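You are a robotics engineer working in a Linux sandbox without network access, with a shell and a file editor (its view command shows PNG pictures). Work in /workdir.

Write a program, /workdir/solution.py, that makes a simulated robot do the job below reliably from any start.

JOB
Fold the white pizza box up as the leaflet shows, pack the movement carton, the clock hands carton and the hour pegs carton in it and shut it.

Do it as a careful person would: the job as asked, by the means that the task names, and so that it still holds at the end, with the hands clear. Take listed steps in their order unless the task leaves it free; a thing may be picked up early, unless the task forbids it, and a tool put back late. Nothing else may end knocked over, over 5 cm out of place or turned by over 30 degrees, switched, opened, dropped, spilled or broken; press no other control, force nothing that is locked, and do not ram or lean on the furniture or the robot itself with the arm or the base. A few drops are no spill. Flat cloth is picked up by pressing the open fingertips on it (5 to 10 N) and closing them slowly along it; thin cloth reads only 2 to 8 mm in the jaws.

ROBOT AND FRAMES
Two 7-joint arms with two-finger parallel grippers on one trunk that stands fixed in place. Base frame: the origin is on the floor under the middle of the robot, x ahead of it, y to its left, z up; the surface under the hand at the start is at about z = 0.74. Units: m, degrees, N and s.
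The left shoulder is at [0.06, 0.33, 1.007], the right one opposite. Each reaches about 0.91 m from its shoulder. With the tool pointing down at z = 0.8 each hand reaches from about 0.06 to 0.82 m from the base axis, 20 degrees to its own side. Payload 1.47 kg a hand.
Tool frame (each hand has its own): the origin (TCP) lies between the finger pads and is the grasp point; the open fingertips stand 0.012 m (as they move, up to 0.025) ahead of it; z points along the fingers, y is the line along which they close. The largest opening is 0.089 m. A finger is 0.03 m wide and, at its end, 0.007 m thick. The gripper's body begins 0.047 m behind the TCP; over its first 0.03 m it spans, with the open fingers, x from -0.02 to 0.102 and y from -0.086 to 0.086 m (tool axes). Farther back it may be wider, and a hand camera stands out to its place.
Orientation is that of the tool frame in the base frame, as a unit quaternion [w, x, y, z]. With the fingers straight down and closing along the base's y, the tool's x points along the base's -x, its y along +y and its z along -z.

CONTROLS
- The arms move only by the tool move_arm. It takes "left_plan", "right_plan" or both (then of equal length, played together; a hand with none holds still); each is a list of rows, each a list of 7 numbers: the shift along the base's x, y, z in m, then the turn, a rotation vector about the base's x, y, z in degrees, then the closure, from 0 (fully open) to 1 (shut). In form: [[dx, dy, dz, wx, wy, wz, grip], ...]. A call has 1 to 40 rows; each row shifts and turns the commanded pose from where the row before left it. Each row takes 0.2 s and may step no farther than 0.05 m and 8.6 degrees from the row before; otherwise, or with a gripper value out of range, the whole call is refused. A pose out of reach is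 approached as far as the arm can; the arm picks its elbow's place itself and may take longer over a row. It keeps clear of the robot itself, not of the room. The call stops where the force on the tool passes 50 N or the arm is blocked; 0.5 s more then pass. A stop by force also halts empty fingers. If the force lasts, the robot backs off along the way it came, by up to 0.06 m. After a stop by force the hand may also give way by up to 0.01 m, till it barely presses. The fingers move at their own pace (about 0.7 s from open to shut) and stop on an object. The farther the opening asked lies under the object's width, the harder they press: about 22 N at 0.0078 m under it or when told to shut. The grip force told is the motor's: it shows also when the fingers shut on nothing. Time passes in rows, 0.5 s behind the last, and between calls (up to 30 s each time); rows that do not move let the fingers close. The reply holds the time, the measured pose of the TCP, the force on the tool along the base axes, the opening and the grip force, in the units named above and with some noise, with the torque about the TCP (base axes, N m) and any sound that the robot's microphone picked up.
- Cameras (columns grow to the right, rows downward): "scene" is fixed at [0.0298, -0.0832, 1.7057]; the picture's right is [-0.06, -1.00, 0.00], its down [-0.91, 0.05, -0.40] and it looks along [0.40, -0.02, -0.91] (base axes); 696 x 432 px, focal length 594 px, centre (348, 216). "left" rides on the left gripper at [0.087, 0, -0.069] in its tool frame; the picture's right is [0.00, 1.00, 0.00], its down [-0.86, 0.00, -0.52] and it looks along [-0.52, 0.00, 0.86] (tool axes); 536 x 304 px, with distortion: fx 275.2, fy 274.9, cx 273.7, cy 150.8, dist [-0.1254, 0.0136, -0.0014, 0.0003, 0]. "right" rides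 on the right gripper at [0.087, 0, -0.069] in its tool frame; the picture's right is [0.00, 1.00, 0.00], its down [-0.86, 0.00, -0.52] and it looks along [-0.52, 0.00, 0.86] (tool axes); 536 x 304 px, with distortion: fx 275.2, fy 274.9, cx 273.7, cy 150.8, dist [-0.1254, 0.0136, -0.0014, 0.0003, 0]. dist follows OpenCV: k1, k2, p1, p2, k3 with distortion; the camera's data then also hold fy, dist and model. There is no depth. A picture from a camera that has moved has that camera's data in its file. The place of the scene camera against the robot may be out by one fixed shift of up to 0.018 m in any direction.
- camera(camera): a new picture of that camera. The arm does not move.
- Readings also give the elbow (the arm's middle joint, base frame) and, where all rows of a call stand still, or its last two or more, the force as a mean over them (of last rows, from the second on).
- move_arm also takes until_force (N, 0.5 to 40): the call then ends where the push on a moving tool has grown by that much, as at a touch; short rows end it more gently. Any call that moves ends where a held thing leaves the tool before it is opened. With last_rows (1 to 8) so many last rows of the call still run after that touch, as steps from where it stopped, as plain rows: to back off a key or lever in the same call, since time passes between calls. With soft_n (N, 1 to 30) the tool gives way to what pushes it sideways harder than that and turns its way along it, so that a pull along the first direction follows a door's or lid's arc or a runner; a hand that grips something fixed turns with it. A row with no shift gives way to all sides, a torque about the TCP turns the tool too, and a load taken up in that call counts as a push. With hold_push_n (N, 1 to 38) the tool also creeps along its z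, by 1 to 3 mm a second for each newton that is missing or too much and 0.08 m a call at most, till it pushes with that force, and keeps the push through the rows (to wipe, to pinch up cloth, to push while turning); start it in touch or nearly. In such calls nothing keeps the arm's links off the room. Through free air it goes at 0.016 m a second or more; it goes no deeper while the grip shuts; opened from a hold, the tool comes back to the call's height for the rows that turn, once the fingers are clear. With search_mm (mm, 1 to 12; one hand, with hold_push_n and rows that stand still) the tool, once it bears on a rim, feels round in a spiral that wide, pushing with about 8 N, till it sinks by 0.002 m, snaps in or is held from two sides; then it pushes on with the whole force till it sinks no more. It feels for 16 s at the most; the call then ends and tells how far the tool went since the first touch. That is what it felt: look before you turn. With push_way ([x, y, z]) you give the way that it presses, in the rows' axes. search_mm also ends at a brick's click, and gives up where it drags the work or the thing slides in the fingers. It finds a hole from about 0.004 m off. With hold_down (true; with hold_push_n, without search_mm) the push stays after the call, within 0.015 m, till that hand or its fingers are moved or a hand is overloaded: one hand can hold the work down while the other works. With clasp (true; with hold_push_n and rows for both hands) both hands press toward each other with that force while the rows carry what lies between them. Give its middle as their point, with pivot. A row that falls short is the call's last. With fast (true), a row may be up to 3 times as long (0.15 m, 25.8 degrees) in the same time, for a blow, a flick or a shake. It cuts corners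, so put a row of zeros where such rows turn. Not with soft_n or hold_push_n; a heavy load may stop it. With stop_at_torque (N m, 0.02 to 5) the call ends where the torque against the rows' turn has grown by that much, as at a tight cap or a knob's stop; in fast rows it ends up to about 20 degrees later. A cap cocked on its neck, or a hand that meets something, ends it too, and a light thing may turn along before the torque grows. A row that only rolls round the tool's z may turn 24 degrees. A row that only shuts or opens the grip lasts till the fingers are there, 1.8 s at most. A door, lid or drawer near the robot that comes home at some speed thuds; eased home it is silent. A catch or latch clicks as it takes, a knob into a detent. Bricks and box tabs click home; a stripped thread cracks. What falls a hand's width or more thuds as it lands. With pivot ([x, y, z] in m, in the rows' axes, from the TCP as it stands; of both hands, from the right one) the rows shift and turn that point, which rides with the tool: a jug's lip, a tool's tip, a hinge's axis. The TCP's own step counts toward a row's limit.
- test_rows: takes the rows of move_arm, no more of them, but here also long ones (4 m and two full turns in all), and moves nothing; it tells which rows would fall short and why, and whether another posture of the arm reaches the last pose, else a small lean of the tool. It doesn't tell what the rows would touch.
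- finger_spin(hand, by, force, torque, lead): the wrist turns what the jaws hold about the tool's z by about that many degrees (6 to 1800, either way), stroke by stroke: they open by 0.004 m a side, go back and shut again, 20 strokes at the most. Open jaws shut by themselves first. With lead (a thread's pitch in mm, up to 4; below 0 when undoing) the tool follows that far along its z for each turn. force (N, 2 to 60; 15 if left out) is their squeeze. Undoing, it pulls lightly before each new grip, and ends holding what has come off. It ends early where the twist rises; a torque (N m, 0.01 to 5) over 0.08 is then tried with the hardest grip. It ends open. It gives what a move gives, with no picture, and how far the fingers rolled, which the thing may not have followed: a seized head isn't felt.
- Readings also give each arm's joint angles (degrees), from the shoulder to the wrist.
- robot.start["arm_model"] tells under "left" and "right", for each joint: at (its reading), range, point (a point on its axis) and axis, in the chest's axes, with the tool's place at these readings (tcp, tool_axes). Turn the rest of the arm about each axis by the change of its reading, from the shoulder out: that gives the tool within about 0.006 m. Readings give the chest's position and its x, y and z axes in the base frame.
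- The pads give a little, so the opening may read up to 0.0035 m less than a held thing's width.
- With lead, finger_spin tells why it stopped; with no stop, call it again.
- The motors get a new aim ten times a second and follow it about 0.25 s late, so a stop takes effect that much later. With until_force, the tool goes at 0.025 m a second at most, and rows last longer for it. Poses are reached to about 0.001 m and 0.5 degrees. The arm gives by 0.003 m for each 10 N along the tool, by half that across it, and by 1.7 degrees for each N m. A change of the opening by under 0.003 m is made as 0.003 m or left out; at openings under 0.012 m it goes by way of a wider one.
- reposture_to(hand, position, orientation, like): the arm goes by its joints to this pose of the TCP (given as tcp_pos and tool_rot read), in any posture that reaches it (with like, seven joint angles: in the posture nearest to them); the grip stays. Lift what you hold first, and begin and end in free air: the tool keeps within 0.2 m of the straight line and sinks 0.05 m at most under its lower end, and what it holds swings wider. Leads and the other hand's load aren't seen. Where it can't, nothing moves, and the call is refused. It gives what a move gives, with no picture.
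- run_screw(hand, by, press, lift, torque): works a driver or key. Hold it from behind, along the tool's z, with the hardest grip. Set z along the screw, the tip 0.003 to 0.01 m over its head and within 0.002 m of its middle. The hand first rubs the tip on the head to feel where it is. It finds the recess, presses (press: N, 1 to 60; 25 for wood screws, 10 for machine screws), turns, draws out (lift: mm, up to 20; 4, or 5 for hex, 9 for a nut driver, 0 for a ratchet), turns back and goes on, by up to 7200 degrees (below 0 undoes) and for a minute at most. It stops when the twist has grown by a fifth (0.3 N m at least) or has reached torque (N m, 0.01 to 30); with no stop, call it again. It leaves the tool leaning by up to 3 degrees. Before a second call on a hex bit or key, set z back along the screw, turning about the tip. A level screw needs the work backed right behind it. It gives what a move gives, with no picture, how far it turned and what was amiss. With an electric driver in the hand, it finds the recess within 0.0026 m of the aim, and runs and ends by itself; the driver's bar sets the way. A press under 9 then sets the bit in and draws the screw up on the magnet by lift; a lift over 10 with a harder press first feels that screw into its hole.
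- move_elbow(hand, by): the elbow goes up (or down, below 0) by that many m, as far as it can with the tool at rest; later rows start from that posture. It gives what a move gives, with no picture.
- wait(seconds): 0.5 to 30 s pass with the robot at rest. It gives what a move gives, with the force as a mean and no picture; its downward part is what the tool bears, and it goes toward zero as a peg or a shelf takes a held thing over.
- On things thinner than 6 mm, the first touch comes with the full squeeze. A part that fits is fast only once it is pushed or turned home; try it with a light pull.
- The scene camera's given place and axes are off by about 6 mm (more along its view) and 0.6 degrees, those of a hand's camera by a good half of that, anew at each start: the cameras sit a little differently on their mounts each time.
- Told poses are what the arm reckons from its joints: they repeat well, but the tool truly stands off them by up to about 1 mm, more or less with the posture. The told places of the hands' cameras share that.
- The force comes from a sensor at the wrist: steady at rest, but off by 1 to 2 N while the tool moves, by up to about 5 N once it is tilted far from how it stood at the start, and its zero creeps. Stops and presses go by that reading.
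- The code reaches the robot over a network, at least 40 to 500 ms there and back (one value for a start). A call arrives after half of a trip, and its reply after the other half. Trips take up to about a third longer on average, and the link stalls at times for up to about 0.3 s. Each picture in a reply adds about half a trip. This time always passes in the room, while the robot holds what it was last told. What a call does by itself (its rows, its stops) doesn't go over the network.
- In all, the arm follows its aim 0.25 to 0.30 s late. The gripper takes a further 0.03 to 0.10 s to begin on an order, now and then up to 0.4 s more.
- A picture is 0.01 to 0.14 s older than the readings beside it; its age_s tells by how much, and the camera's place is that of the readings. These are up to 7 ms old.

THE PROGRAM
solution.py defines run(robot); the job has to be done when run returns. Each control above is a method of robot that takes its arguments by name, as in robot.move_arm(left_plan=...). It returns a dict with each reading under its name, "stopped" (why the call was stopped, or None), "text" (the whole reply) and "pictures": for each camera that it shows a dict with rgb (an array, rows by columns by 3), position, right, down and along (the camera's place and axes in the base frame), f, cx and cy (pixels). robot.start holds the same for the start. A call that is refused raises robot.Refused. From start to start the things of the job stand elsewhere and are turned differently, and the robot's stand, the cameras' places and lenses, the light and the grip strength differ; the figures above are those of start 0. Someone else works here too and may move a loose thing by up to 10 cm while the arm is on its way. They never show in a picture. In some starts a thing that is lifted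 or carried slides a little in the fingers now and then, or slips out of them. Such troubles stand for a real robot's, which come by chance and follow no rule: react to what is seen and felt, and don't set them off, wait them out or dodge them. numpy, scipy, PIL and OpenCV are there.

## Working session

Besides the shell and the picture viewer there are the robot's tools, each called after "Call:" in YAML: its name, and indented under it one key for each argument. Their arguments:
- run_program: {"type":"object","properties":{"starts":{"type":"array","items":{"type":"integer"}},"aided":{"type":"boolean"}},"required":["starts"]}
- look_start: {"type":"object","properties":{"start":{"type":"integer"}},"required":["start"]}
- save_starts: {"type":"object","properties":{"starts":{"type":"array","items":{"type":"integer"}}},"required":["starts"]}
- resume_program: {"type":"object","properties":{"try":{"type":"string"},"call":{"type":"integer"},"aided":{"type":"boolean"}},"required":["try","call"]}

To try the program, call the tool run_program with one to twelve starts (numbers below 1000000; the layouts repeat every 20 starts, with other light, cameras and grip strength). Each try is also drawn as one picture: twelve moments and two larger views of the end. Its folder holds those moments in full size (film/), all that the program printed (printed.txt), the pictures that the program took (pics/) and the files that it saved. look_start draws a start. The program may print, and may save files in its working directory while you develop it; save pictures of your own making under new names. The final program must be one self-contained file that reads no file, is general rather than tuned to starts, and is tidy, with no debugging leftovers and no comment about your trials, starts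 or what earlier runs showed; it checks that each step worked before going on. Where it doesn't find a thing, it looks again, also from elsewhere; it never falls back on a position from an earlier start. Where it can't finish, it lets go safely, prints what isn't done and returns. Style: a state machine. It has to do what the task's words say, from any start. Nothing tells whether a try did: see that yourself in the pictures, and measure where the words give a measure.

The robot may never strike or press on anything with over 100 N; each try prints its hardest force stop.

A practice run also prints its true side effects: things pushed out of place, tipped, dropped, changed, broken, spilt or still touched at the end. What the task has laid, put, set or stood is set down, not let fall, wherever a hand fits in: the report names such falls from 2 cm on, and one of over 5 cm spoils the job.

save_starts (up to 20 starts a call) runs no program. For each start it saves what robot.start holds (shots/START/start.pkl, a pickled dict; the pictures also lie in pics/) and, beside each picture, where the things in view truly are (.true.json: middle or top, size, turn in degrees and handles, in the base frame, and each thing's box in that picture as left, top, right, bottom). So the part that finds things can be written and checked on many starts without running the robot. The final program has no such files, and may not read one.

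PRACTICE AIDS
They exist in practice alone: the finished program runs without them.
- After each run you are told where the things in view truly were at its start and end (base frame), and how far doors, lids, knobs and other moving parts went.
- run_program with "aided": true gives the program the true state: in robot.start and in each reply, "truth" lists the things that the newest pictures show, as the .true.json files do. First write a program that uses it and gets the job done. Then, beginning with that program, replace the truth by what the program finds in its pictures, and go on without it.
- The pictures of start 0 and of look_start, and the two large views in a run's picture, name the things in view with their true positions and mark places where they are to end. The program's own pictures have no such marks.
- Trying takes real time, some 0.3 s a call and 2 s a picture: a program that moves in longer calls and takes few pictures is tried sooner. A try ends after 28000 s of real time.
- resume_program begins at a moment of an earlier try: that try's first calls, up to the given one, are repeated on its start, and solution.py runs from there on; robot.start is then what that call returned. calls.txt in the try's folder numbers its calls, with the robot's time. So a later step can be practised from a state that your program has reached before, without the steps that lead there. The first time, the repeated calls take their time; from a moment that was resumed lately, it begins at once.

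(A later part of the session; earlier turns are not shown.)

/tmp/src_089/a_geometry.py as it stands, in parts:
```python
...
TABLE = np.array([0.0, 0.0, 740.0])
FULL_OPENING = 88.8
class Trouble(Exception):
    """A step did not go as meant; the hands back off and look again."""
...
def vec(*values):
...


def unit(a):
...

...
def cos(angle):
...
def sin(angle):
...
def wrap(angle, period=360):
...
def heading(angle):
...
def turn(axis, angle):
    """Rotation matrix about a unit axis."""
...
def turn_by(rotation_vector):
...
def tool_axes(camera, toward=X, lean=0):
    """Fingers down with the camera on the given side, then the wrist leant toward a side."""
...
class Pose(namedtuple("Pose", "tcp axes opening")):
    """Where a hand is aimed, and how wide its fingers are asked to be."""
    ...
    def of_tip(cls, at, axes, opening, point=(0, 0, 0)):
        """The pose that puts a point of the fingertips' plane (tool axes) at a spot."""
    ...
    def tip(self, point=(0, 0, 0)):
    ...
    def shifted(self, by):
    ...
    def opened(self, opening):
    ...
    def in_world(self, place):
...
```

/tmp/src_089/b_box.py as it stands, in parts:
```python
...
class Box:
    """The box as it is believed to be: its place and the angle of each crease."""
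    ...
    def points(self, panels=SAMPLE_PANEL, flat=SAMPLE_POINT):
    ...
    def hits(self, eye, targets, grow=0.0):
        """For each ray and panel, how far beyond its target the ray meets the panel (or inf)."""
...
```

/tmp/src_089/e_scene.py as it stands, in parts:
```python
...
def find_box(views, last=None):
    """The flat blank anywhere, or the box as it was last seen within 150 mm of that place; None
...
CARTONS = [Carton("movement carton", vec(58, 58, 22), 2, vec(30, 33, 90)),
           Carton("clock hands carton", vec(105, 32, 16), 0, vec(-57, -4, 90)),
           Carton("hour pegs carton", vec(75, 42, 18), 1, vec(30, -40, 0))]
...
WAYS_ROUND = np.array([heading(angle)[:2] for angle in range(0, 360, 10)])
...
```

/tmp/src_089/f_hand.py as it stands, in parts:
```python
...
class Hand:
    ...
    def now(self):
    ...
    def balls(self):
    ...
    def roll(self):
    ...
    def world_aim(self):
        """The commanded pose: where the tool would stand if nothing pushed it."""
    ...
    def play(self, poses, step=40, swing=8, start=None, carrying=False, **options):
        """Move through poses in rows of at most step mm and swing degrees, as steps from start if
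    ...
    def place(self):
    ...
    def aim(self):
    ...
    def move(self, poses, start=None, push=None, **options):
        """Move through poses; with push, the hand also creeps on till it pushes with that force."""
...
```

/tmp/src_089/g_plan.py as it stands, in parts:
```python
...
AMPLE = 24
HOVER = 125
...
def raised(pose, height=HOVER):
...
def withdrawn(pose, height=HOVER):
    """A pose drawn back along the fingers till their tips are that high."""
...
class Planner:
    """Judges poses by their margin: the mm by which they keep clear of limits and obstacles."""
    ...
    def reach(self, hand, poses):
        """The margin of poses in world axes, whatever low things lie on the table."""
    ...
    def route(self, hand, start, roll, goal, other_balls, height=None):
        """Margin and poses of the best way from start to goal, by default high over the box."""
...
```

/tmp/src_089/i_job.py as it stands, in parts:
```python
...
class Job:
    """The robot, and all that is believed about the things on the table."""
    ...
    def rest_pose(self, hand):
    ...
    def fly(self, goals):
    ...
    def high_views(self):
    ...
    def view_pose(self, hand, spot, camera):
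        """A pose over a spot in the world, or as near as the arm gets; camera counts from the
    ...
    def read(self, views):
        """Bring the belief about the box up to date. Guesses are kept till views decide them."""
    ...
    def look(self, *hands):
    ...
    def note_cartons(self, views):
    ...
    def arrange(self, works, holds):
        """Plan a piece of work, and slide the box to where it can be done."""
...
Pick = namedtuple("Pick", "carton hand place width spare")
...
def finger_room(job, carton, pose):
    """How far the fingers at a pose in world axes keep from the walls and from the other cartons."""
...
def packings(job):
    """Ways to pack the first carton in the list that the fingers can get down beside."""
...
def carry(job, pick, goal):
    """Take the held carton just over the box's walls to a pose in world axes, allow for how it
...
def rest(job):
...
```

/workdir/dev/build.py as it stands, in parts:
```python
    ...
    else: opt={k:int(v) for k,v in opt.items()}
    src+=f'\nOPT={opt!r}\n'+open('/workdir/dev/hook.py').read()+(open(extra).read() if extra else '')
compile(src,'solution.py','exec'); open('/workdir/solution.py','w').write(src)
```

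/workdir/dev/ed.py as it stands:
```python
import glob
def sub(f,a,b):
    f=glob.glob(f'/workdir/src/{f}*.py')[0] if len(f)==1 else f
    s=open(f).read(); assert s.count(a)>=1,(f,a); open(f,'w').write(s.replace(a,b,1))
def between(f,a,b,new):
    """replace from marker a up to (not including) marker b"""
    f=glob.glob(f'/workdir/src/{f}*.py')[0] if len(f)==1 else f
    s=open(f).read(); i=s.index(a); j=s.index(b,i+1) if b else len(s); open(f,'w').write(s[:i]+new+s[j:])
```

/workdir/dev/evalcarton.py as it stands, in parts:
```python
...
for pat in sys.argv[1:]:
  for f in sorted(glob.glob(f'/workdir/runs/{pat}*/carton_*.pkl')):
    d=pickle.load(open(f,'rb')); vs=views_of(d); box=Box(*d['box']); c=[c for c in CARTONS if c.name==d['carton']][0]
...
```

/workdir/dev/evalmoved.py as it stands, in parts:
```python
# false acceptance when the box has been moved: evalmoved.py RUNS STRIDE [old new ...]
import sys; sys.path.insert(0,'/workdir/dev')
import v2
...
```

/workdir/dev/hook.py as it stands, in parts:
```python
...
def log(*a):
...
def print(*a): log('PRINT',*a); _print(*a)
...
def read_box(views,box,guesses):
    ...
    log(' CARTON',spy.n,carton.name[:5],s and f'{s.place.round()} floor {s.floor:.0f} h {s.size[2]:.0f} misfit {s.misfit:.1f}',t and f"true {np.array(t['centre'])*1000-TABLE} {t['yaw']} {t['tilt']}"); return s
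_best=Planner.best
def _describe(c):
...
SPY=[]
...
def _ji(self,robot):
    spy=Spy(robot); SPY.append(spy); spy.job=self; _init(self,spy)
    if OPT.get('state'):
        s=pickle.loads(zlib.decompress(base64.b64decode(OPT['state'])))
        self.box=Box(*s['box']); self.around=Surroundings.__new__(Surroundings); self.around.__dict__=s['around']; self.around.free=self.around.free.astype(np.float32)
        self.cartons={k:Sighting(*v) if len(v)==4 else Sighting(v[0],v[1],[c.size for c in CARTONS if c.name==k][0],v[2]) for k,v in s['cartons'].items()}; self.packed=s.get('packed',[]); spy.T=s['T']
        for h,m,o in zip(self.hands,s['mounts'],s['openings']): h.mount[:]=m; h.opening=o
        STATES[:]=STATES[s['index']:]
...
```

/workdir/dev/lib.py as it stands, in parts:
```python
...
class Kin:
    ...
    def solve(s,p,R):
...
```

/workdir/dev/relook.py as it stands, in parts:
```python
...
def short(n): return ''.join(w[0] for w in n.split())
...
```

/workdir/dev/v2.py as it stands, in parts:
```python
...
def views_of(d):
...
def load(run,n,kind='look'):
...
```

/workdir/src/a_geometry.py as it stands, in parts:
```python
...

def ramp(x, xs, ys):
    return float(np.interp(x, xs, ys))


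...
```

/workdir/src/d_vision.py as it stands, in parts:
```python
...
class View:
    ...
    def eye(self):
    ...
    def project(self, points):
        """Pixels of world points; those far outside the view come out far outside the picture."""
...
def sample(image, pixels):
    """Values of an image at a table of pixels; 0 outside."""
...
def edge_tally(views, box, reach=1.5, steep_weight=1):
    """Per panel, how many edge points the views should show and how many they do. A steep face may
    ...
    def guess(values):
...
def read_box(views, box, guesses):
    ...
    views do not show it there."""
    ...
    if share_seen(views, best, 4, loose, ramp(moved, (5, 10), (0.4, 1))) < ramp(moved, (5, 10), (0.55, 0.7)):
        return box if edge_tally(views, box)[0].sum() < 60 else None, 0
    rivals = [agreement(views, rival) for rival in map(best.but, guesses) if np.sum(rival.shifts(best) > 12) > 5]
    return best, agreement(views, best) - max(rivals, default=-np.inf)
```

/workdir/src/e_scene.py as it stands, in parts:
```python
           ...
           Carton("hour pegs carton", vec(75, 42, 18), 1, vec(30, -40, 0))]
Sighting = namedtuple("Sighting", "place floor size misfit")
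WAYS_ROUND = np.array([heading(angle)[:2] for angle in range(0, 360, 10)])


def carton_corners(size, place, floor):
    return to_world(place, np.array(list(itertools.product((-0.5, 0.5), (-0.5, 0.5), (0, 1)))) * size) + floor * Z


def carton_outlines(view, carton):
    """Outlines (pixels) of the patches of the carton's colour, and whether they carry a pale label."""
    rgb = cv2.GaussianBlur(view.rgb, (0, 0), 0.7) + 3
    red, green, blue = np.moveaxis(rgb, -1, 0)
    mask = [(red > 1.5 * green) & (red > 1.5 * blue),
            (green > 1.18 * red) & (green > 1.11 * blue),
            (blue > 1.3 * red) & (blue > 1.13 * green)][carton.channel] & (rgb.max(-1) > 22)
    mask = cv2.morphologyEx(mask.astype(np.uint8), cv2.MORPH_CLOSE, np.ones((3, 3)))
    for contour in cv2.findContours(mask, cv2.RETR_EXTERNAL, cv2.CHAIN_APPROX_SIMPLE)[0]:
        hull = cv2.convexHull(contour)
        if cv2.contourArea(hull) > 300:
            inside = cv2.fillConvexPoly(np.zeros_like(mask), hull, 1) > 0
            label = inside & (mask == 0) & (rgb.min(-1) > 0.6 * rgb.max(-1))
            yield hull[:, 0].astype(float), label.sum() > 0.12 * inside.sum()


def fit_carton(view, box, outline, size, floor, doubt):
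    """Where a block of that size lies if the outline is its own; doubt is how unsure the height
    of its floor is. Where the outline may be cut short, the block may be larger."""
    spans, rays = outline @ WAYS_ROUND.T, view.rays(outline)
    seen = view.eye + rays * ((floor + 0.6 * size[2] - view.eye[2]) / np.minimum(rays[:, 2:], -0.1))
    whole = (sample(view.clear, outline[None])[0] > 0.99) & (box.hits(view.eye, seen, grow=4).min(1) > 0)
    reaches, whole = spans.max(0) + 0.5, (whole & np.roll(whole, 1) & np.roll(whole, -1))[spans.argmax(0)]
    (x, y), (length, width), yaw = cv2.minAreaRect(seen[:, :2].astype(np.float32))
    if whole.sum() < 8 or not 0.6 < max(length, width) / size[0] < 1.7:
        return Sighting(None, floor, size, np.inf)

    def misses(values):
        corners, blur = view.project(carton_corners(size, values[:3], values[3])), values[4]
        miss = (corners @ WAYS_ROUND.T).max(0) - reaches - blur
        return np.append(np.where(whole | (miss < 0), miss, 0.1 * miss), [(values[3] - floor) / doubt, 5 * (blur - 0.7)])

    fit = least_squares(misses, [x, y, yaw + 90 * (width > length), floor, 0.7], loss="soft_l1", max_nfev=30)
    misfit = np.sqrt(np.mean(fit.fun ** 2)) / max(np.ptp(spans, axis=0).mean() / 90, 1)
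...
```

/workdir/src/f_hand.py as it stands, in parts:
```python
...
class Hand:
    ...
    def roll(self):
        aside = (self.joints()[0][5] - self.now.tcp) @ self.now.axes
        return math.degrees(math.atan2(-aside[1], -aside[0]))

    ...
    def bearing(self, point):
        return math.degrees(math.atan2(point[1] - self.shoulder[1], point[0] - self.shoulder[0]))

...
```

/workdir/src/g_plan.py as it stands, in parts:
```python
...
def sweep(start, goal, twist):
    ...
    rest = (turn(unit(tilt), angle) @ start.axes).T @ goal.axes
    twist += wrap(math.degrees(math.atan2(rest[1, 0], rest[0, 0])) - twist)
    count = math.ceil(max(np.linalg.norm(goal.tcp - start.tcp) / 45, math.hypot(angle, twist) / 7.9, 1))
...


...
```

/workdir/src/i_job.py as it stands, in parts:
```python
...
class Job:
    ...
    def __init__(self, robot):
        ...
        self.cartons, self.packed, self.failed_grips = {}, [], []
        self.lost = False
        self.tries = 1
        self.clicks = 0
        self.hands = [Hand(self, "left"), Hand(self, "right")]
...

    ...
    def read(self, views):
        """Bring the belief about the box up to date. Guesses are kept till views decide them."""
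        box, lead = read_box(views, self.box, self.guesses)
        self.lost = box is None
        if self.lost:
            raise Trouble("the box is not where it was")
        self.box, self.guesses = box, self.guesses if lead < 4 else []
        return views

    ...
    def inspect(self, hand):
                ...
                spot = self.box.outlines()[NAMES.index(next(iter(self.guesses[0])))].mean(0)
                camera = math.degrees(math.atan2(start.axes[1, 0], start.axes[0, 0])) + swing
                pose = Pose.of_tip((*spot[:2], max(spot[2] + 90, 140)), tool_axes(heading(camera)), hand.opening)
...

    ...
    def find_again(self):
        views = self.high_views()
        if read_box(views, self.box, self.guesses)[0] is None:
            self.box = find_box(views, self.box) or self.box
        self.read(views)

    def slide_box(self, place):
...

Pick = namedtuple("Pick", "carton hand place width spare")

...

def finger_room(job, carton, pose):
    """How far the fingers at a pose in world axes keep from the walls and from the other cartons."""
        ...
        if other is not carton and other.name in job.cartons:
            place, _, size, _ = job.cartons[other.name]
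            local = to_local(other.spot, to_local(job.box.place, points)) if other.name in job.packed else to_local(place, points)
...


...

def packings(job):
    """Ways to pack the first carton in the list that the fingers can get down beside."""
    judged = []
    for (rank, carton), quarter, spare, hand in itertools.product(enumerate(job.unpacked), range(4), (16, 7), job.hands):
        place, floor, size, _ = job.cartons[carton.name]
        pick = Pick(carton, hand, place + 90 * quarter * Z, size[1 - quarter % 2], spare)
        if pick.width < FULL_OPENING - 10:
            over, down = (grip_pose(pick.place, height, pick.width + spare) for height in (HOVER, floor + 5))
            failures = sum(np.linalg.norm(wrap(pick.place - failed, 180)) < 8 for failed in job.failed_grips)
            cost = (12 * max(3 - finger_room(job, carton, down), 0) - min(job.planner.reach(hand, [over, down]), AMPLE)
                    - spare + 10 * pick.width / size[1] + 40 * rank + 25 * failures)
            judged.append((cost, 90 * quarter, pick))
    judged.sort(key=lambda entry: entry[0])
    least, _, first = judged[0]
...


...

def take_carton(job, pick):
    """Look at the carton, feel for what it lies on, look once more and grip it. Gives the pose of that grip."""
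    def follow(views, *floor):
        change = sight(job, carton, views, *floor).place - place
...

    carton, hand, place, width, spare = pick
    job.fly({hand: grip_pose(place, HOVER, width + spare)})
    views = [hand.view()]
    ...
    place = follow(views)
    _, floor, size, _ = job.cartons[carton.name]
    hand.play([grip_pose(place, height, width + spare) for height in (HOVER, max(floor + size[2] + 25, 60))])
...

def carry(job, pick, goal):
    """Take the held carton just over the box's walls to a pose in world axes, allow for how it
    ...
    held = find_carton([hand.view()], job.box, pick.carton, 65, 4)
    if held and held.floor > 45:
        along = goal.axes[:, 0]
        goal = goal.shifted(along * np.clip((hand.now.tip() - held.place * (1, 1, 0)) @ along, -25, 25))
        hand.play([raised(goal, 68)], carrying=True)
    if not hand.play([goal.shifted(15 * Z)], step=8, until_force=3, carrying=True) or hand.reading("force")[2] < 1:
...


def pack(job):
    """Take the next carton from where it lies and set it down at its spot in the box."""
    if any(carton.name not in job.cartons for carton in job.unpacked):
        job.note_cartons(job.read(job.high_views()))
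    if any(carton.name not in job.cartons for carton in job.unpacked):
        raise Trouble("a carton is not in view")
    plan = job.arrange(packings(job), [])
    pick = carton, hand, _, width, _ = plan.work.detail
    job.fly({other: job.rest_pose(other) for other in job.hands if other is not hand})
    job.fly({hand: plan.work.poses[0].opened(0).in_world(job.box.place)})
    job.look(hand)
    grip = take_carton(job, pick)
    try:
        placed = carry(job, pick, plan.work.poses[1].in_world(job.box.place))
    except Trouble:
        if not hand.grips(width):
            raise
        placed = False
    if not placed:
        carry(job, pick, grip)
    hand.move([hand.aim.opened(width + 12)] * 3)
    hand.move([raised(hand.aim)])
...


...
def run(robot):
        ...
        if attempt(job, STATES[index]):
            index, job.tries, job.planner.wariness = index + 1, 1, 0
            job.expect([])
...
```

```bash
cd /workdir/dev; export OMP_NUM_THREADS=1 OPENBLAS_NUM_THREADS=1
python3 - <<'E'
from ed import *
sub('d','''        return box if edge_tally(views, box)[0].sum() < 60 else None, 0
''','''        expected, found = np.sum(edge_tally(views, box, 4, 0.4), 1)
        return box if expected < min(20 + 2.5 * found, 50) else None, 0
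''')
between('e','Sighting = namedtuple',None,'''WAYS_ROUND = np.array([heading(angle)[:2] for angle in range(0, 360, 10)])
BLOCK_CORNERS = np.array(list(itertools.product((-0.5, 0.5), repeat=3)))


class Sighting(namedtuple("Sighting", "place floor size tilt misfit", defaults=[np.zeros(3), np.inf])):
    """A carton as if it lay flat on a floor, and the rotation vector that tips it about its middle."""

    @property
    def middle(self):
        return vec(*self.place[:2], self.floor + self.size[2] / 2)

    @property
    def propped(self):
        return np.linalg.norm(self.tilt) > 14

    def corners(self):
        return self.middle + (BLOCK_CORNERS * self.size) @ (turn_by(self.tilt) @ turn(Z, self.place[2])).T


def carton_outlines(view, carton):
    """Outlines (pixels) of the patches of the carton's colour, and whether they carry a pale label."""
    rgb = cv2.GaussianBlur(view.rgb, (0, 0), 0.7) + 3
    red, green, blue = np.moveaxis(rgb, -1, 0)
    mask = [(red > 1.5 * green) & (red > 1.5 * blue),
            (green > 1.18 * red) & (green > 1.11 * blue),
            (blue > 1.3 * red) & (blue > 1.13 * green)][carton.channel] & (rgb.max(-1) > 22)
    mask = cv2.morphologyEx(mask.astype(np.uint8), cv2.MORPH_CLOSE, np.ones((3, 3)))
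    for contour in cv2.findContours(mask, cv2.RETR_EXTERNAL, cv2.CHAIN_APPROX_SIMPLE)[0]:
        hull = cv2.convexHull(contour)
        if cv2.contourArea(hull) > 300:
            inside = cv2.fillConvexPoly(np.zeros_like(mask), hull, 1) > 0
            label = inside & (mask == 0) & (rgb.min(-1) > 0.6 * rgb.max(-1))
            yield hull[:, 0].astype(float), label.sum() > 0.12 * inside.sum()


class Patch:
    """An outline in a view: where it would lie at a height, how far it reaches in each way round,
    and whether it is whole there or may be cut short."""

    def __init__(self, view, box, outline, height):
        spans, rays = outline @ WAYS_ROUND.T, view.rays(outline)
        self.points = view.eye + rays * ((height - view.eye[2]) / np.minimum(rays[:, 2:], -0.1))
        whole = (sample(view.clear, outline[None])[0] > 0.99) & (box.hits(view.eye, self.points, grow=4).min(1) > 0)
        self.whole = (whole & np.roll(whole, 1) & np.roll(whole, -1))[spans.argmax(0)]
        self.view, self.reaches, self.scale = view, spans.max(0) + 0.5, max(np.ptp(spans, axis=0).mean() / 90, 1)

    def misses(self, corners, blur=0.7):
        miss = (self.view.project(corners) @ WAYS_ROUND.T).max(0) - self.reaches - blur
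        return np.where(self.whole | (miss < 0), miss, 0.1 * miss)


def fit_flat(patch, size, floor, doubt):
    """Where a block of that size lies if the patch is its own; doubt is how unsure the height of
    its floor is."""
    (x, y), (length, width), yaw = cv2.minAreaRect(patch.points[:, :2].astype(np.float32))
    if patch.whole.sum() < 8 or not 0.6 < max(length, width) / size[0] < 1.7:
        return Sighting(None, floor, size)

    def misses(values):
        return np.append(patch.misses(Sighting(values[:3], values[3], size).corners(), values[4]),
                         [(values[3] - floor) / doubt, 5 * (values[4] - 0.7)])

    fit = least_squares(misses, [x, y, yaw + 90 * (width > length), floor, 0.7], loss="soft_l1", max_nfev=30)
    misfit = np.sqrt(np.mean(fit.fun ** 2)) / patch.scale + 1 - patch.whole.mean() + abs(fit.x[3] - floor) / 40
    return Sighting(fit.x[:3], fit.x[3], size, misfit=misfit)


def find_carton(views, box, carton, floor=8, doubt=5):
    """The best sighting of a carton that lies flat or on its side, or None."""
    sightings = []
    for view in views:
        for outline, labelled in carton_outlines(view, carton):
            for size in carton_sizes(carton)[:2 - labelled]:
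                sighting = fit_flat(Patch(view, box, outline, floor + 0.6 * size[2]), size, floor, doubt)
                sightings.append(sighting._replace(misfit=sighting.misfit + 1.2 * (not labelled)))
    return min((s for s in sightings if s.misfit < 3 and s.floor > -10), key=lambda s: s.misfit, default=None)


def carton_sizes(carton):
    """Length, width and height of a carton that lies flat, and on its side if it fits under the lid so."""
    return [size for size in (carton.size, carton.size[[0, 2, 1]]) if size[2] < 45]


def fit_tilted(patches, guesses):
    """The pose that fits the patches of several views best, from the likeliest of the guesses."""
    def misses(sighting):
        corners = sighting.corners()
        return np.concatenate([patch.misses(corners) / patch.scale for patch in patches])

    def fitted(guess):
        def posed(values):
            return Sighting(values[:3], values[3], guess.size, vec(*values[4:], 0))

        fit = least_squares(lambda values: misses(posed(values)), [*guess.place, guess.floor, *guess.tilt[:2]],
                            loss="soft_l1", max_nfev=25)
        return posed(fit.x)._replace(misfit=np.sqrt(2 * fit.cost / len(fit.fun)) + np.linalg.norm(fit.x[4:]) / 300)

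    return min(map(fitted, sorted(guesses, key=lambda guess: abs(misses(guess)).sum())[:10]), key=lambda s: s.misfit)


def find_tilted(views, box, carton):
    """A carton in any pose, where two or more views show it; else None."""
    patches = [Patch(view, box, outline, 12) for view in views for outline, _ in carton_outlines(view, carton)]
    patches = sorted((patch for patch in patches if patch.whole.sum() > 11), key=lambda patch: -patch.whole.sum())
    sightings = []
    while patches:
        group = [p for p in patches if np.linalg.norm(p.points.mean(0) - patches[0].points.mean(0)) < 90]
        patches = [patch for patch in patches if patch not in group]
        group = list({patch.view: patch for patch in sorted(group, key=lambda patch: patch.reaches.sum())}.values())
        if len(group) > 1:
            sights = unit(np.array([patch.points.mean(0) - patch.view.eye for patch in group]))
            across = np.eye(3) - sights[:, :, None] * sights[:, None]
            x, y, z = np.linalg.lstsq(np.vstack(across), np.hstack([a @ p.view.eye for a, p in zip(across, group)]), None)[0]
            sightings.append(fit_tilted(group, [
                Sighting(vec(x, y, yaw), z - size[2] / 2, size, tilt * heading(yaw + about))
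                for size in carton_sizes(carton) for yaw in range(0, 180, 30)
                for about, tilt in ((0, 0), (0, 40), (0, -40), (90, 30), (90, -30), (90, 60), (90, -60), (90, 88))]))
    return min((s for s in sightings if s.misfit < 1.6 and -10 < s.floor < 70), key=lambda s: s.misfit, default=None)
''')
E
cat > evaltilt.py <<'E'
import sys; sys.path.insert(0,'/workdir/dev')
from v2 import *
import v2
np.set_printoptions(precision=1)
ft=v2.fit_tilted; last=[]
def spy(p,g):
    r=ft(p,g); last.append((len(p),round(float(r.misfit),2))); return r
v2.fit_tilted=spy
for pat in sys.argv[1:]:
  for f in sorted(glob.glob(f'/workdir/runs/{pat}*/carton_*.pkl')):
    d=pickle.load(open(f,'rb'))
    if len(d['views'])<2: continue
    vs=views_of(d)[:6] if len(d['views'])==12 else views_of(d); box=Box(*d['box'])
    for c in CARTONS:
        t=d['T'].get(c.name); t0=time.time(); last.clear(); s=find_tilted(vs,box,c)
        if not t: continue
        T=np.array(t['centre'])*1000-TABLE
        print(f[14:-4].replace('_start','_').replace('carton_',''),c.name[:4],last,s and f"err {s.middle-T} yaw {wrap(s.place[2]-t['yaw'],90):.0f} tilt {np.linalg.norm(s.tilt):.0f} h{s.size[2]:.0f}",f"true tilt {t['tilt']} {time.time()-t0:.1f}s")
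E
python3 evaltilt.py 089_start58 084_start10 083_start34 080_start47 083_start26 083_start47| cut -c1-150 | head -70
```

```text
089_58/0029 move [(3, 0.77)] err [ 1.2 -0.4  2.5] yaw 1 tilt 10 h22 true tilt 0 0.6s
089_58/0029 cloc [(4, 0.83)] err [ 2.5 -0.5 -3.3] yaw -2 tilt 8 h16 true tilt 0 0.6s
089_58/0029 hour [(3, 3.59), (4, 0.61)] err [ 1.1 -0.3  1.1] yaw -0 tilt 2 h18 true tilt 0 1.0s
089_58/0488 move [(6, 0.69)] err [ 1.1 -0.1  1.5] yaw 1 tilt 3 h22 true tilt 0 0.6s
089_58/0488 cloc [(3, 0.74)] err [ 0.9 -0.6 -0.3] yaw 0 tilt 54 h16 true tilt 55 0.5s
089_58/0488 hour [(3, 0.63), (3, 3.54)] err [-2.4  0.3  7.3] yaw 7 tilt 87 h42 true tilt 0 1.0s
089_58/0527 move [(6, 0.61)] err [ 0.9 -0.6  2.6] yaw 1 tilt 3 h22 true tilt 0 0.5s
089_58/0527 cloc [(3, 0.75)] err [ 1.  -0.4 -0.1] yaw 0 tilt 54 h16 true tilt 55 0.5s
089_58/0527 hour [(5, 0.63), (3, 3.38)] err [ 1.3 -0.1  1.4] yaw 0 tilt 2 h18 true tilt 0 1.0s
089_58/0550 move [(6, 0.47)] err [ 1.2 -0.3  2.3] yaw 1 tilt 4 h22 true tilt 0 0.6s
089_58/0550 cloc [(4, 0.73)] err [ 1.  -0.6 -1.2] yaw 2 tilt 54 h16 true tilt 55 0.4s
089_58/0550 hour [(5, 0.42), (3, 2.97)] err [1.4 0.1 2.1] yaw -0 tilt 3 h18 true tilt 0 1.0s
089_58/0565 move [(6, 0.49)] err [ 1.1 -0.3  2. ] yaw 1 tilt 2 h22 true tilt 0 0.6s
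089_58/0565 cloc [(4, 0.68)] err [ 0.8 -0.4 -0.4] yaw -0 tilt 54 h16 true tilt 55 0.6s
089_58/0565 hour [(5, 0.51), (3, 3.63)] err [ 1.3 -0.1  1.7] yaw -0 tilt 2 h18 true tilt 0 1.0s
089_58/0585 move [(6, 0.61)] err [ 1.  -0.5  2.4] yaw 1 tilt 3 h22 true tilt 0 0.6s
089_58/0585 cloc [(3, 0.68)] err [ 0.8 -0.   0.7] yaw 2 tilt 54 h16 true tilt 55 0.4s
089_58/0585 hour [(5, 0.61), (3, 3.63)] err [ 1.4 -0.2  1.5] yaw -0 tilt 2 h18 true tilt 0 1.2s
089_58/0609 move [(6, 0.49)] err [ 1.  -0.3  2.6] yaw 1 tilt 4 h22 true tilt 0 0.7s
089_58/0609 cloc [(4, 0.73)] err [ 0.6 -0.6 -0.3] yaw 1 tilt 54 h16 true tilt 55 0.4s
089_58/0609 hour [(6, 0.57), (3, 3.2)] err [1.2 0.2 2.8] yaw -0 tilt 4 h18 true tilt 0 1.1s
084_10/0028 move [(3, 0.57)] err [ 0.1 -0.5  0.5] yaw 0 tilt 1 h22 true tilt 0 0.4s
084_10/0028 cloc [(4, 0.5)] err [ 0.7 -0.  -4.7] yaw -2 tilt 9 h16 true tilt 0 0.6s
084_10/0028 hour [(5, 0.51), (3, 3.5)] err [-0.6 -1.2  1.6] yaw 0 tilt 2 h18 true tilt 0 1.2s
084_10/0444 move [] None true tilt 0 0.1s
084_10/0444 cloc [] None true tilt 0 0.1s
084_10/0444 hour [(4, 1.29), (3, 3.36)] err [-0.7  2.1 -1.3] yaw 3 tilt 15 h18 true tilt 9 1.0s
083_34/0027 move [(4, 0.62)] err [ 0.5 -0.6  0.1] yaw 0 tilt 1 h22 true tilt 0 0.4s
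083_34/0027 cloc [(4, 0.55)] err [ 0.1 -0.5  0.2] yaw -0 tilt 3 h16 true tilt 0 0.7s
083_34/0027 hour [(6, 0.56), (3, 6.48)] err [ 0.1 -0.9  0.3] yaw 1 tilt 1 h18 true tilt 0 1.3s
083_34/0429 move [(3, 41.26)] None true tilt 0 0.1s
083_34/0429 cloc [(4, 0.55)] err [ 0.3 -2.1 -0.5] yaw 0 tilt 1 h16 true tilt 0 0.5s
083_34/0429 hour [(6, 0.57), (2, 2.66)] err [-0.3 -0.9  0.8] yaw 0 tilt 1 h18 true tilt 0 1.0s
083_34/0471 move [(3, 2.27)] None true tilt 0 0.3s
083_34/0471 cloc [(2, 41.63)] None true tilt 0 0.1s
083_34/0471 hour [(6, 0.61), (2, 2.63)] err [ 0.9 -0.3 -0.3] yaw 1 tilt 4 h18 true tilt 0 1.0s
083_26/0025 move [(2, 41.44)] None true tilt 0 0.2s
083_26/0025 cloc [(3, 0.74)] err [ 3.2  2.3 -3.4] yaw -3 tilt 8 h16 true tilt 0 0.5s
083_26/0025 hour [(3, 3.66), (3, 0.67)] err [ 3.4  1.6 -2.4] yaw -5 tilt 10 h18 true tilt 0 0.9s
083_47/0026 move [(6, 0.71)] err [-0.2 -1.8  1.4] yaw 1 tilt 4 h22 true tilt 0 0.7s
083_47/0026 cloc [(3, 0.94)] err [ 1.  -1.2 -4.7] yaw -2 tilt 7 h16 true tilt 0 0.5s
083_47/0026 hour [(3, 3.64), (2, 1.31)] err [-0.3 -2.8  7.2] yaw 0 tilt 248 h42 true tilt 0 0.8s
```

```bash
cd /workdir/dev; export OMP_NUM_THREADS=1 OPENBLAS_NUM_THREADS=1
python3 - <<'E'
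from ed import *
between('e','class Sighting','def carton_outlines','''def block_corners(size, middle, axes):
    return middle + (BLOCK_CORNERS * size) @ axes.T


def ways_up(size):
    """Orders of a carton's edges, height last, in which it fits under the lid."""
    return [order for order in ([0, 1, 2], [0, 2, 1]) if size[order[2]] < 45]


class Sighting(namedtuple("Sighting", "place floor size misfit tilt", defaults=[np.inf, np.zeros(3)])):
    """A carton as if it lay flat on a floor, and the rotation vector that tips it about its middle."""

    @classmethod
    def of_block(cls, size, middle, axes, misfit):
        order = max(ways_up(size), key=lambda order: abs(axes[2, order[2]]))
        up = axes[:, order[2]] * math.copysign(1, axes[2, order[2]])
        tilt = unit(np.cross(Z, up)) * math.degrees(math.acos(min(up[2], 1)))
        place = vec(*middle[:2], heading_of(axes[:, 0] @ turn_by(tilt)))
        return cls(place, middle[2] - size[order[2]] / 2, size[order], misfit, tilt)

    @property
    def middle(self):
        return vec(*self.place[:2], self.floor + self.size[2] / 2)

    @property
    def axes(self):
        return turn_by(self.tilt) @ turn(Z, self.place[2])

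    @property
    def corners(self):
        return block_corners(self.size, self.middle, self.axes)


''')
sub('e','''Sighting(values[:3], values[3], size).corners(), values[4]''','''Sighting(values[:3], values[3], size).corners, values[4]''')
sub('e','size, misfit=misfit)','size, misfit)')
sub('e','''            for size in carton_sizes(carton)[:2 - labelled]:
''','''            for size in carton.size[ways_up(carton.size)[:2 - labelled]]:
''')
between('e','def carton_sizes',None,'''def fit_block(patches, size, middle, turns):
    """The pose of a block that fits the patches best, from the likeliest of some first guesses."""
    def misses(values, axes):
        corners = block_corners(size, values[:3], turn_by(values[3:]) @ axes)
        return np.concatenate([patch.misses(corners) / patch.scale for patch in patches])

    start = vec(*middle, 0, 0, 0)
    fit, axes = min(((least_squares(misses, start, args=[axes], loss="soft_l1", max_nfev=25), axes)
                     for axes in sorted(turns, key=lambda axes: abs(misses(start, axes)).sum())[:10]),
                    key=lambda entry: entry[0].cost)
    return Sighting.of_block(size, fit.x[:3], turn_by(fit.x[3:]) @ axes, np.sqrt(2 * fit.cost / len(fit.fun)))


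def find_askew(views, box, carton, last=None):
    """A carton in any pose, where two or more views show it or about as it was last seen; else None."""
    patches = [Patch(view, box, outline, 12) for view in views for outline, _ in carton_outlines(view, carton)]
    patches = sorted((patch for patch in patches if patch.whole.any()), key=lambda patch: -patch.whole.sum())
    turns = [turn(Z, yaw) @ turn(axis, tilt) for yaw in range(0, 180, 30)
             for axis, tilts in ((X, (-45, 45, 90)), (Y, range(-60, 91, 30))) for tilt in tilts]
    sightings = []
    while patches:
        group = [p for p in patches if np.linalg.norm(p.points.mean(0) - patches[0].points.mean(0)) < 90]
        patches = [patch for patch in patches if patch not in group]
        group = list({patch.view: patch for patch in sorted(group, key=lambda patch: patch.reaches.sum())}.values())
        if last:
            sightings.append(fit_block(group, last.size, last.middle, [last.axes]))
        elif len(group) > 1 and sum(patch.whole.sum() for patch in group) > 24:
            sights = unit(np.array([patch.points.mean(0) - patch.view.eye for patch in group]))
            across = np.eye(3) - sights[:, :, None] * sights[:, None]
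            middle = np.linalg.solve(across.sum(0), sum(a @ patch.view.eye for a, patch in zip(across, group)))
            sightings.append(fit_block(group, carton.size, middle, turns))
    return min((s for s in sightings if s.misfit < 1.6 and -10 < s.floor < 70), key=lambda s: s.misfit, default=None)
''')
sub('a','''def ramp(''','''def heading_of(way):
    return math.degrees(math.atan2(way[1], way[0]))


def ramp(''')
sub('f','''return math.degrees(math.atan2(-aside[1], -aside[0]))''','return heading_of(-aside)')
sub('f','''return math.degrees(math.atan2(point[1] - self.shoulder[1], point[0] - self.shoulder[0]))''','return heading_of(point - self.shoulder)')
sub('g','wrap(math.degrees(math.atan2(rest[1, 0], rest[0, 0])) - twist)','wrap(heading_of(rest[:, 0]) - twist)')
sub('i','math.degrees(math.atan2(start.axes[1, 0], start.axes[0, 0])) + swing','heading_of(start.axes[:, 0]) + swing')
E
sed -i 's/fit_tilted/fit_block/g; s/find_tilted/find_askew/; s/def spy(p,g):/def spy(p,*g):/; s/ft(p,g)/ft(p,*g)/' evaltilt.py
python3 evaltilt.py 089_start58 084_start10 083_start34 083_start26 083_start47 089_start5[2-7] 089_start6 > /tmp/t.txt; wc -l /tmp/t.txt; awk '{ok=0; for(i=1;i<=NF;i++) if($i=="tilt" && $(i-1)!="true" && $(i+1)<9) ok=1; if(!ok) print}' /tmp/t.txt | cut -c1-150; grep -n 'bearing(' ../src/*.py | cut -c1-170
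```

```text
63 /tmp/t.txt
089_58/0029 move [(4, 0.93)] err [ 2.2 -1.3 -3.5] yaw -1 tilt 15 h22 true tilt 0 0.5s
089_58/0488 cloc [(4, 0.53)] err [ 0.7 -0.4  0.1] yaw 0 tilt 54 h16 true tilt 55 0.5s
089_58/0488 hour [(3, 0.48), (3, 3.41)] err [-7.7  1.3 16.6] yaw 6 tilt 25 h18 true tilt 0 0.8s
089_58/0527 cloc [(4, 0.53)] err [ 0.8 -0.3  0.1] yaw 0 tilt 54 h16 true tilt 55 0.4s
089_58/0550 cloc [(4, 0.55)] err [ 1.  -0.6 -1.2] yaw 2 tilt 54 h16 true tilt 55 0.5s
089_58/0565 cloc [(4, 0.5)] err [ 0.8 -0.4 -0.4] yaw -0 tilt 54 h16 true tilt 55 0.4s
089_58/0585 cloc [(4, 0.5)] err [ 0.9 -0.2  0.4] yaw 2 tilt 54 h16 true tilt 55 0.5s
089_58/0609 cloc [(4, 0.55)] err [ 0.6 -0.6 -0.3] yaw 1 tilt 54 h16 true tilt 55 0.4s
084_10/0028 cloc [(4, 0.47)] err [ 0.7 -0.  -4.7] yaw -2 tilt 9 h16 true tilt 0 0.5s
084_10/0444 move [] None true tilt 0 0.1s
084_10/0444 cloc [] None true tilt 0 0.1s
084_10/0444 hour [(4, 1.24), (3, 3.22)] err [-0.7  2.1 -1.3] yaw 3 tilt 15 h18 true tilt 9 0.8s
083_34/0429 move [(3, 40.97)] None true tilt 0 0.1s
083_34/0471 move [(3, 1.2)] None true tilt 0 0.2s
083_34/0471 cloc [(2, 42.08)] None true tilt 0 0.1s
083_26/0025 cloc [(3, 0.71)] err [ 3.2  2.2 -3.6] yaw -3 tilt 13 h16 true tilt 0 0.4s
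083_26/0025 hour [(3, 3.59), (3, 0.64)] err [ 3.4  1.6 -2.4] yaw -5 tilt 10 h18 true tilt 0 0.8s
083_47/0026 hour [(3, 3.51), (2, 1.01)] err [-4.4 -1.5 22.4] yaw 1 tilt 36 h18 true tilt 0 0.7s
089_57/0027 move [(4, 0.64)] err [ 0.4 -0.3 -0.9] yaw -0 tilt 10 h22 true tilt 0 0.6s
089_69/0029 move [(6, 1.03)] err [ 1.4  0.1 -1.9] yaw 4 tilt 11 h22 true tilt 0 0.5s
../src/f_hand.py:63:    def bearing(self, point):
../src/g_plan.py:135:            there, turned = (Pose(via, turn(Z, hand.bearing(via) - hand.bearing(end.tcp)) @ end.axes, end.opening)
../src/i_job.py:42:        bearing, far = hand.bearing(spot), np.clip(np.linalg.norm((spot - hand.shoulder)[:2]), 300, 640)
```

```bash
cd /workdir/dev; export OMP_NUM_THREADS=1 OPENBLAS_NUM_THREADS=1
python3 - <<'E'
from ed import *
sub('e','''    """The pose of a block that fits the patches best, from the likeliest of some first guesses."""
''','''    """The pose of a block that fits the patches best, from the likeliest of some first guesses. Its
    lowest corner is likely to be down on something."""
''')
sub('e','''        return np.concatenate([patch.misses(corners) / patch.scale for patch in patches])
''','''        return np.hstack([(corners[:, 2].min() - 6) / 6, *(patch.misses(corners) / patch.scale for patch in patches)])
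''')
sub('e','''    @property
    def middle(self):''','''    @property
    def askew(self):
        return np.linalg.norm(self.tilt) > 12 or self.tilt.any() and self.floor > 18

    @property
    def middle(self):''')
between('i','Pick = namedtuple','def finger_room','''Pick = namedtuple("Pick", "carton hand place width spare pose")


def grip_pose(place, height, opening, lean=0):
    return Pose.of_tip((*place[:2], height), tool_axes(heading(place[2]), heading(place[2]), -lean), min(opening, FULL_OPENING))


def grips(seen, quarter, spare):
    """Poses astride a carton, each with a cost. The hand leans with one that lies askew as far as
    it can, and may take it off its middle."""
    width, across = seen.size[1 - quarter % 2], seen.axes @ heading(90 * quarter + 90)
    yaw = heading_of(across) - 90
    if not seen.askew:
        return [(grip_pose((*seen.place[:2], yaw), seen.floor + 5, width + spare), 0)]
    tilt = heading_of((seen.axes[2, 2], -seen.axes[:, 2] @ heading(yaw)))
    opening, along = np.ptp(seen.corners @ heading(yaw + 90)) + spare, heading(yaw) * cos(tilt) + Z * sin(tilt)
    poses = [(grip_pose((*spot[:2], yaw), spot[2], opening, lean), abs(tilt - lean) / 2 + abs(off) + 90 * abs(across[2]))
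             for lean in {np.clip(tilt, -8, most) for most in (35, 22, 8)}
             for off in (0, -10, 10) for spot in [seen.middle + off * along]]
    return [(pose.shifted(4 * pose.axes[:, 2]), cost) for pose, cost in poses]


''')
between('i','def packings','    judged.sort','''def packings(job):
    """Ways to pack the first carton in the list that the fingers can get down beside."""
    judged = []
    for (rank, carton), quarter, spare, hand in itertools.product(enumerate(job.unpacked), range(4), (16, 7), job.hands):
        seen = job.cartons[carton.name]
        place, width = seen.place + 90 * quarter * Z, seen.size[1 - quarter % 2]
        failures = sum(np.linalg.norm(wrap(place - failed, 180)) < 8 for failed in job.failed_grips)
        for pose, cost in grips(seen, quarter, spare) if width < FULL_OPENING - 10 else []:
            cost += (12 * max(3 - finger_room(job, carton, pose), 0) - min(job.planner.reach(hand, [withdrawn(pose), pose]), AMPLE)
                     - spare + 10 * width / seen.size[1] + 60 * rank + 25 * failures)
            judged.append((cost, 90 * quarter, Pick(carton, hand, place, width, spare, pose)))
''')
sub('i','place, _, size, _ = job.cartons[other.name]','place, _, size, *_ = job.cartons[other.name]')
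between('i','def take_carton','    def follow','''def search_cartons(job):
    """Look for the cartons from high up, and from nearer by at one that seems to lie askew."""
    views = job.read(job.high_views())
    job.note_cartons(views)
    for carton in job.unpacked:
        seen = find_askew(views, job.box, carton)
        if seen and (seen.askew or carton.name not in job.cartons):
            hand, spot = min(job.hands, key=lambda hand: np.linalg.norm(seen.middle - hand.shoulder)), vec(*seen.place[:2], 170)
            for camera in (100, 0, -100):
                job.fly({hand: job.view_pose(hand, spot, camera)})
                views.append(hand.view())
            seen = find_askew(views, job.box, carton) or seen
            job.cartons[carton.name] = seen if seen.askew else seen._replace(tilt=np.zeros(3))
        if carton.name not in job.cartons:
            raise Trouble(f"the {carton.name} is not in view")


def take_askew_carton(job, pick):
    """Grip a carton that lies askew. Gives the pose of that grip, and by how much (tool axes) the
    carton's lowest edge hangs off where a flat one's would be."""
    carton, hand, place, width, _, grip = pick
    last = job.cartons.pop(carton.name)
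    job.fly({hand: withdrawn(grip, HOVER + 20)})
    seen = find_askew([hand.view()], job.box, carton, last)
    if seen is None or np.linalg.norm(seen.middle - last.middle) > 12:
        raise Trouble(f"the {carton.name} has moved")
    hand.play([withdrawn(grip, last.corners[:, 2].max() + 15)])
    hand.play([grip], step=4, until_force=3)
    if np.linalg.norm(hand.now.tcp - grip.tcp) > 7:
        job.failed_grips.append(place)
        hand.play([withdrawn(grip)])
        raise Trouble(f"the fingers did not get down beside the {carton.name}")
    grip = Pose.of_tip(hand.now.tip() + Z, grip.axes, width - 3)
    hand.play([grip.opened(hand.opening)] + [grip] * 4)
    if not hand.grips(width):
        raise Trouble(f"the fingers missed the {carton.name}")
    corners = (last.corners - grip.tip()) @ grip.axes
    along, _, down = corners[corners[:, 2].argmax()]
    return grip, vec(along - math.copysign(last.size[:2].sum() - width, along - corners[:, 0].mean()) / 2, 0, max(down - 2.5, 1))


def take_carton(job, pick):
    """Look at the carton, feel for what it lies on, look once more and grip it. Gives the pose of that grip."""
''')
sub('i','''    carton, hand, place, width, spare = pick
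''','''    carton, hand, place, width, spare, _ = pick
''')
sub('i','_, floor, size, _ = job.cartons[carton.name]','_, floor, size, *_ = job.cartons[carton.name]')
between('i','def carry','    if held and','''def carry(job, pick, goal, hang=0):
    """Take the held carton just over the box's walls to a pose in world axes, allow for how it
    lies in the fingers, and lower it till it rests on something. True if that is about the goal."""
    hand, height = pick.hand, 68 + 1.5 * hang
    other = next(other for other in job.hands if other is not hand)
    hand.play(job.planner.route(hand, hand.world_aim(), hand.roll(), raised(goal, height), other.balls(), height)[1], carrying=True)
    held = not hang and find_carton([hand.view()], job.box, pick.carton, 65, 4)
''')
sub('i','hand.play([raised(goal, 68)], carrying=True)','hand.play([raised(goal, height)], carrying=True)')
between('i','    if any(carton.name not in job.cartons for carton in job.unpacked):','    hand.move([hand.aim.opened(width + 12)]','''    if any(carton.name not in job.cartons for carton in job.unpacked):
        search_cartons(job)
    plan = job.arrange(packings(job), [])
    pick = carton, hand, _, width, *_ = plan.work.detail
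    job.fly({other: job.rest_pose(other) for other in job.hands if other is not hand})
    job.fly({hand: plan.work.poses[0].opened(0).in_world(job.box.place)})
    job.look(hand)
    grip, droop = take_askew_carton(job, pick) if job.cartons[carton.name].askew else (take_carton(job, pick), np.zeros(3))
    goal = plan.work.poses[1].in_world(job.box.place)
    try:
        placed = carry(job, pick, goal.shifted(-goal.axes @ droop), droop[2])
    except Trouble:
        if not hand.grips(width):
            raise
        placed = False
    if not placed:
        carry(job, pick, grip, droop[2])
''')
# false alarms
sub('i','''        self.lost = False
        self.tries = 1
''','''        self.lost = False
        self.tries, self.false_alarms = 1, 0
''')
sub('i','''        """Bring the belief about the box up to date. Guesses are kept till views decide them."""
        box, lead = read_box(views, self.box, self.guesses)
        self.lost = box is None
        if self.lost:
            raise Trouble("the box is not where it was")
        self.box, self.guesses = box, self.guesses if lead < 4 else []
''','''        """Bring the belief about the box up to date. Guesses are kept till views decide them. Views
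        that miss the box are passed over once it has been found again and again where it was."""
        box, lead = read_box(views, self.box, self.guesses)
        self.lost = box is None and self.false_alarms < 2
        if self.lost:
            raise Trouble("the box is not where it was")
        self.box, self.guesses = box or self.box, self.guesses if lead < 4 else []
''')
sub('i','''        views = self.high_views()
        if read_box(views, self.box, self.guesses)[0] is None:
            self.box = find_box(views, self.box) or self.box
        self.read(views)
''','''        views, last, lost = self.high_views(), self.box, self.lost
        if read_box(views, last, self.guesses)[0] is None:
            self.box = find_box(views, last) or last
        self.read(views)
        self.false_alarms += lost and np.linalg.norm(self.box.place - last.place) < 5
''')
sub('i','index, job.tries, job.planner.wariness = index + 1, 1, 0','index, job.tries, job.false_alarms, job.planner.wariness = index + 1, 1, 0, 0')
sub('/workdir/dev/hook.py','''self.cartons={k:Sighting(*v) if len(v)==4 else Sighting(v[0],v[1],[c.size for c in CARTONS if c.name==k][0],v[2]) for k,v in s['cartons'].items()}''','''self.cartons={k:Sighting(*v) for k,v in s['cartons'].items()}''')
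sub('/workdir/dev/hook.py','''_best=Planner.best''','''_fa=find_askew
def find_askew(views,box,carton,*last):
    s=_fa(views,box,carton,*last); spy=SPY[0]; t=spy.T.get(carton.name)
    pickle.dump(dict(views=[v.raw for v in views],carton=carton.name,floors=(),box=(box.place,box.angles),T=spy.fresh),open(f'carton_{spy.n:04d}.pkl','wb'))
    log(' ASKEW',spy.n,len(views),carton.name[:5],s and f'{s.middle.round()} yaw {s.place[2]:.0f} tilt {np.linalg.norm(s.tilt):.0f} h {s.size[2]:.0f} misfit {s.misfit:.1f}',t and f"true {np.array(t['centre'])*1000-TABLE} {t['yaw']} {t['tilt']}"); return s
_best=Planner.best''')
E
python3 evaltilt.py 089_start58 083_start26 083_start47 > /tmp/t.txt; wc -l /tmp/t.txt; awk '{ok=0; for(i=1;i<=NF;i++) if($i=="tilt" && $(i-1)!="true" && $(i+1)<9) ok=1; if(!ok) print}' /tmp/t.txt | cut -c1-150
cat > /workdir/dev/x_forget.py <<'E'
_ji2=Job.__init__
def _j3(self,robot):
    _ji2(self,robot); self.cartons.pop('clock hands carton')
Job.__init__=_j3
E
cd /workdir; python3 dev/build.py resume=089_start58:12 call=472 last=13 tries=4 extra=dev/x_forget.py
```

```text
27 /tmp/t.txt
089_58/0029 move [(4, 0.93)] err [ 2.1 -1.3 -3.2] yaw -1 tilt 14 h22 true tilt 0 0.6s
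089_58/0488 cloc [(4, 0.53)] err [ 0.7 -0.4  0.1] yaw 0 tilt 54 h16 true tilt 55 0.5s
089_58/0527 cloc [(4, 0.54)] err [ 0.8 -0.3  0.1] yaw 0 tilt 54 h16 true tilt 55 0.4s
089_58/0550 cloc [(4, 0.56)] err [ 1.  -0.6 -1.2] yaw 2 tilt 54 h16 true tilt 55 0.5s
089_58/0565 cloc [(4, 0.51)] err [ 0.8 -0.4 -0.3] yaw -0 tilt 54 h16 true tilt 55 0.4s
089_58/0585 cloc [(4, 0.5)] err [ 0.9 -0.2  0.4] yaw 2 tilt 54 h16 true tilt 55 0.5s
089_58/0609 cloc [(4, 0.56)] err [ 0.6 -0.6 -0.3] yaw 1 tilt 54 h16 true tilt 55 0.5s
083_26/0025 hour [(3, 3.66), (3, 0.64)] err [ 3.3  1.6 -2.3] yaw -5 tilt 9 h18 true tilt 0 0.8s
083_47/0026 hour [(3, 3.58), (2, 0.48)] err [-0.2 -2.6  5.9] yaw -0 tilt 18 h18 true tilt 0 0.8s
resume 089_start58 call 462 time 857.2 ['462 857.3 s camera\n']
```

```bash
cd /workdir/dev; python3 - <<'E'
from ed import *
sub('i','''    if any(carton.name not in job.cartons for carton in job.unpacked):
        search_cartons(job)''','''    if job.tries > 2 or any(carton.name not in job.cartons for carton in job.unpacked):
        search_cartons(job)''')
E
cd /workdir; python3 dev/build.py resume=089_start58:12 call=472 last=13 tries=4 extra=dev/x_forget.py; sed -n 470,474p runs/089_start58/calls.txt
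```

```text
resume 089_start58 call 462 time 857.2 ['462 857.3 s camera\n']
470 868.9 s move_arm
471 871.7 s move_arm
472 873.1 s move_arm
473 880.6 s move_arm
474 882.1 s move_elbow
```

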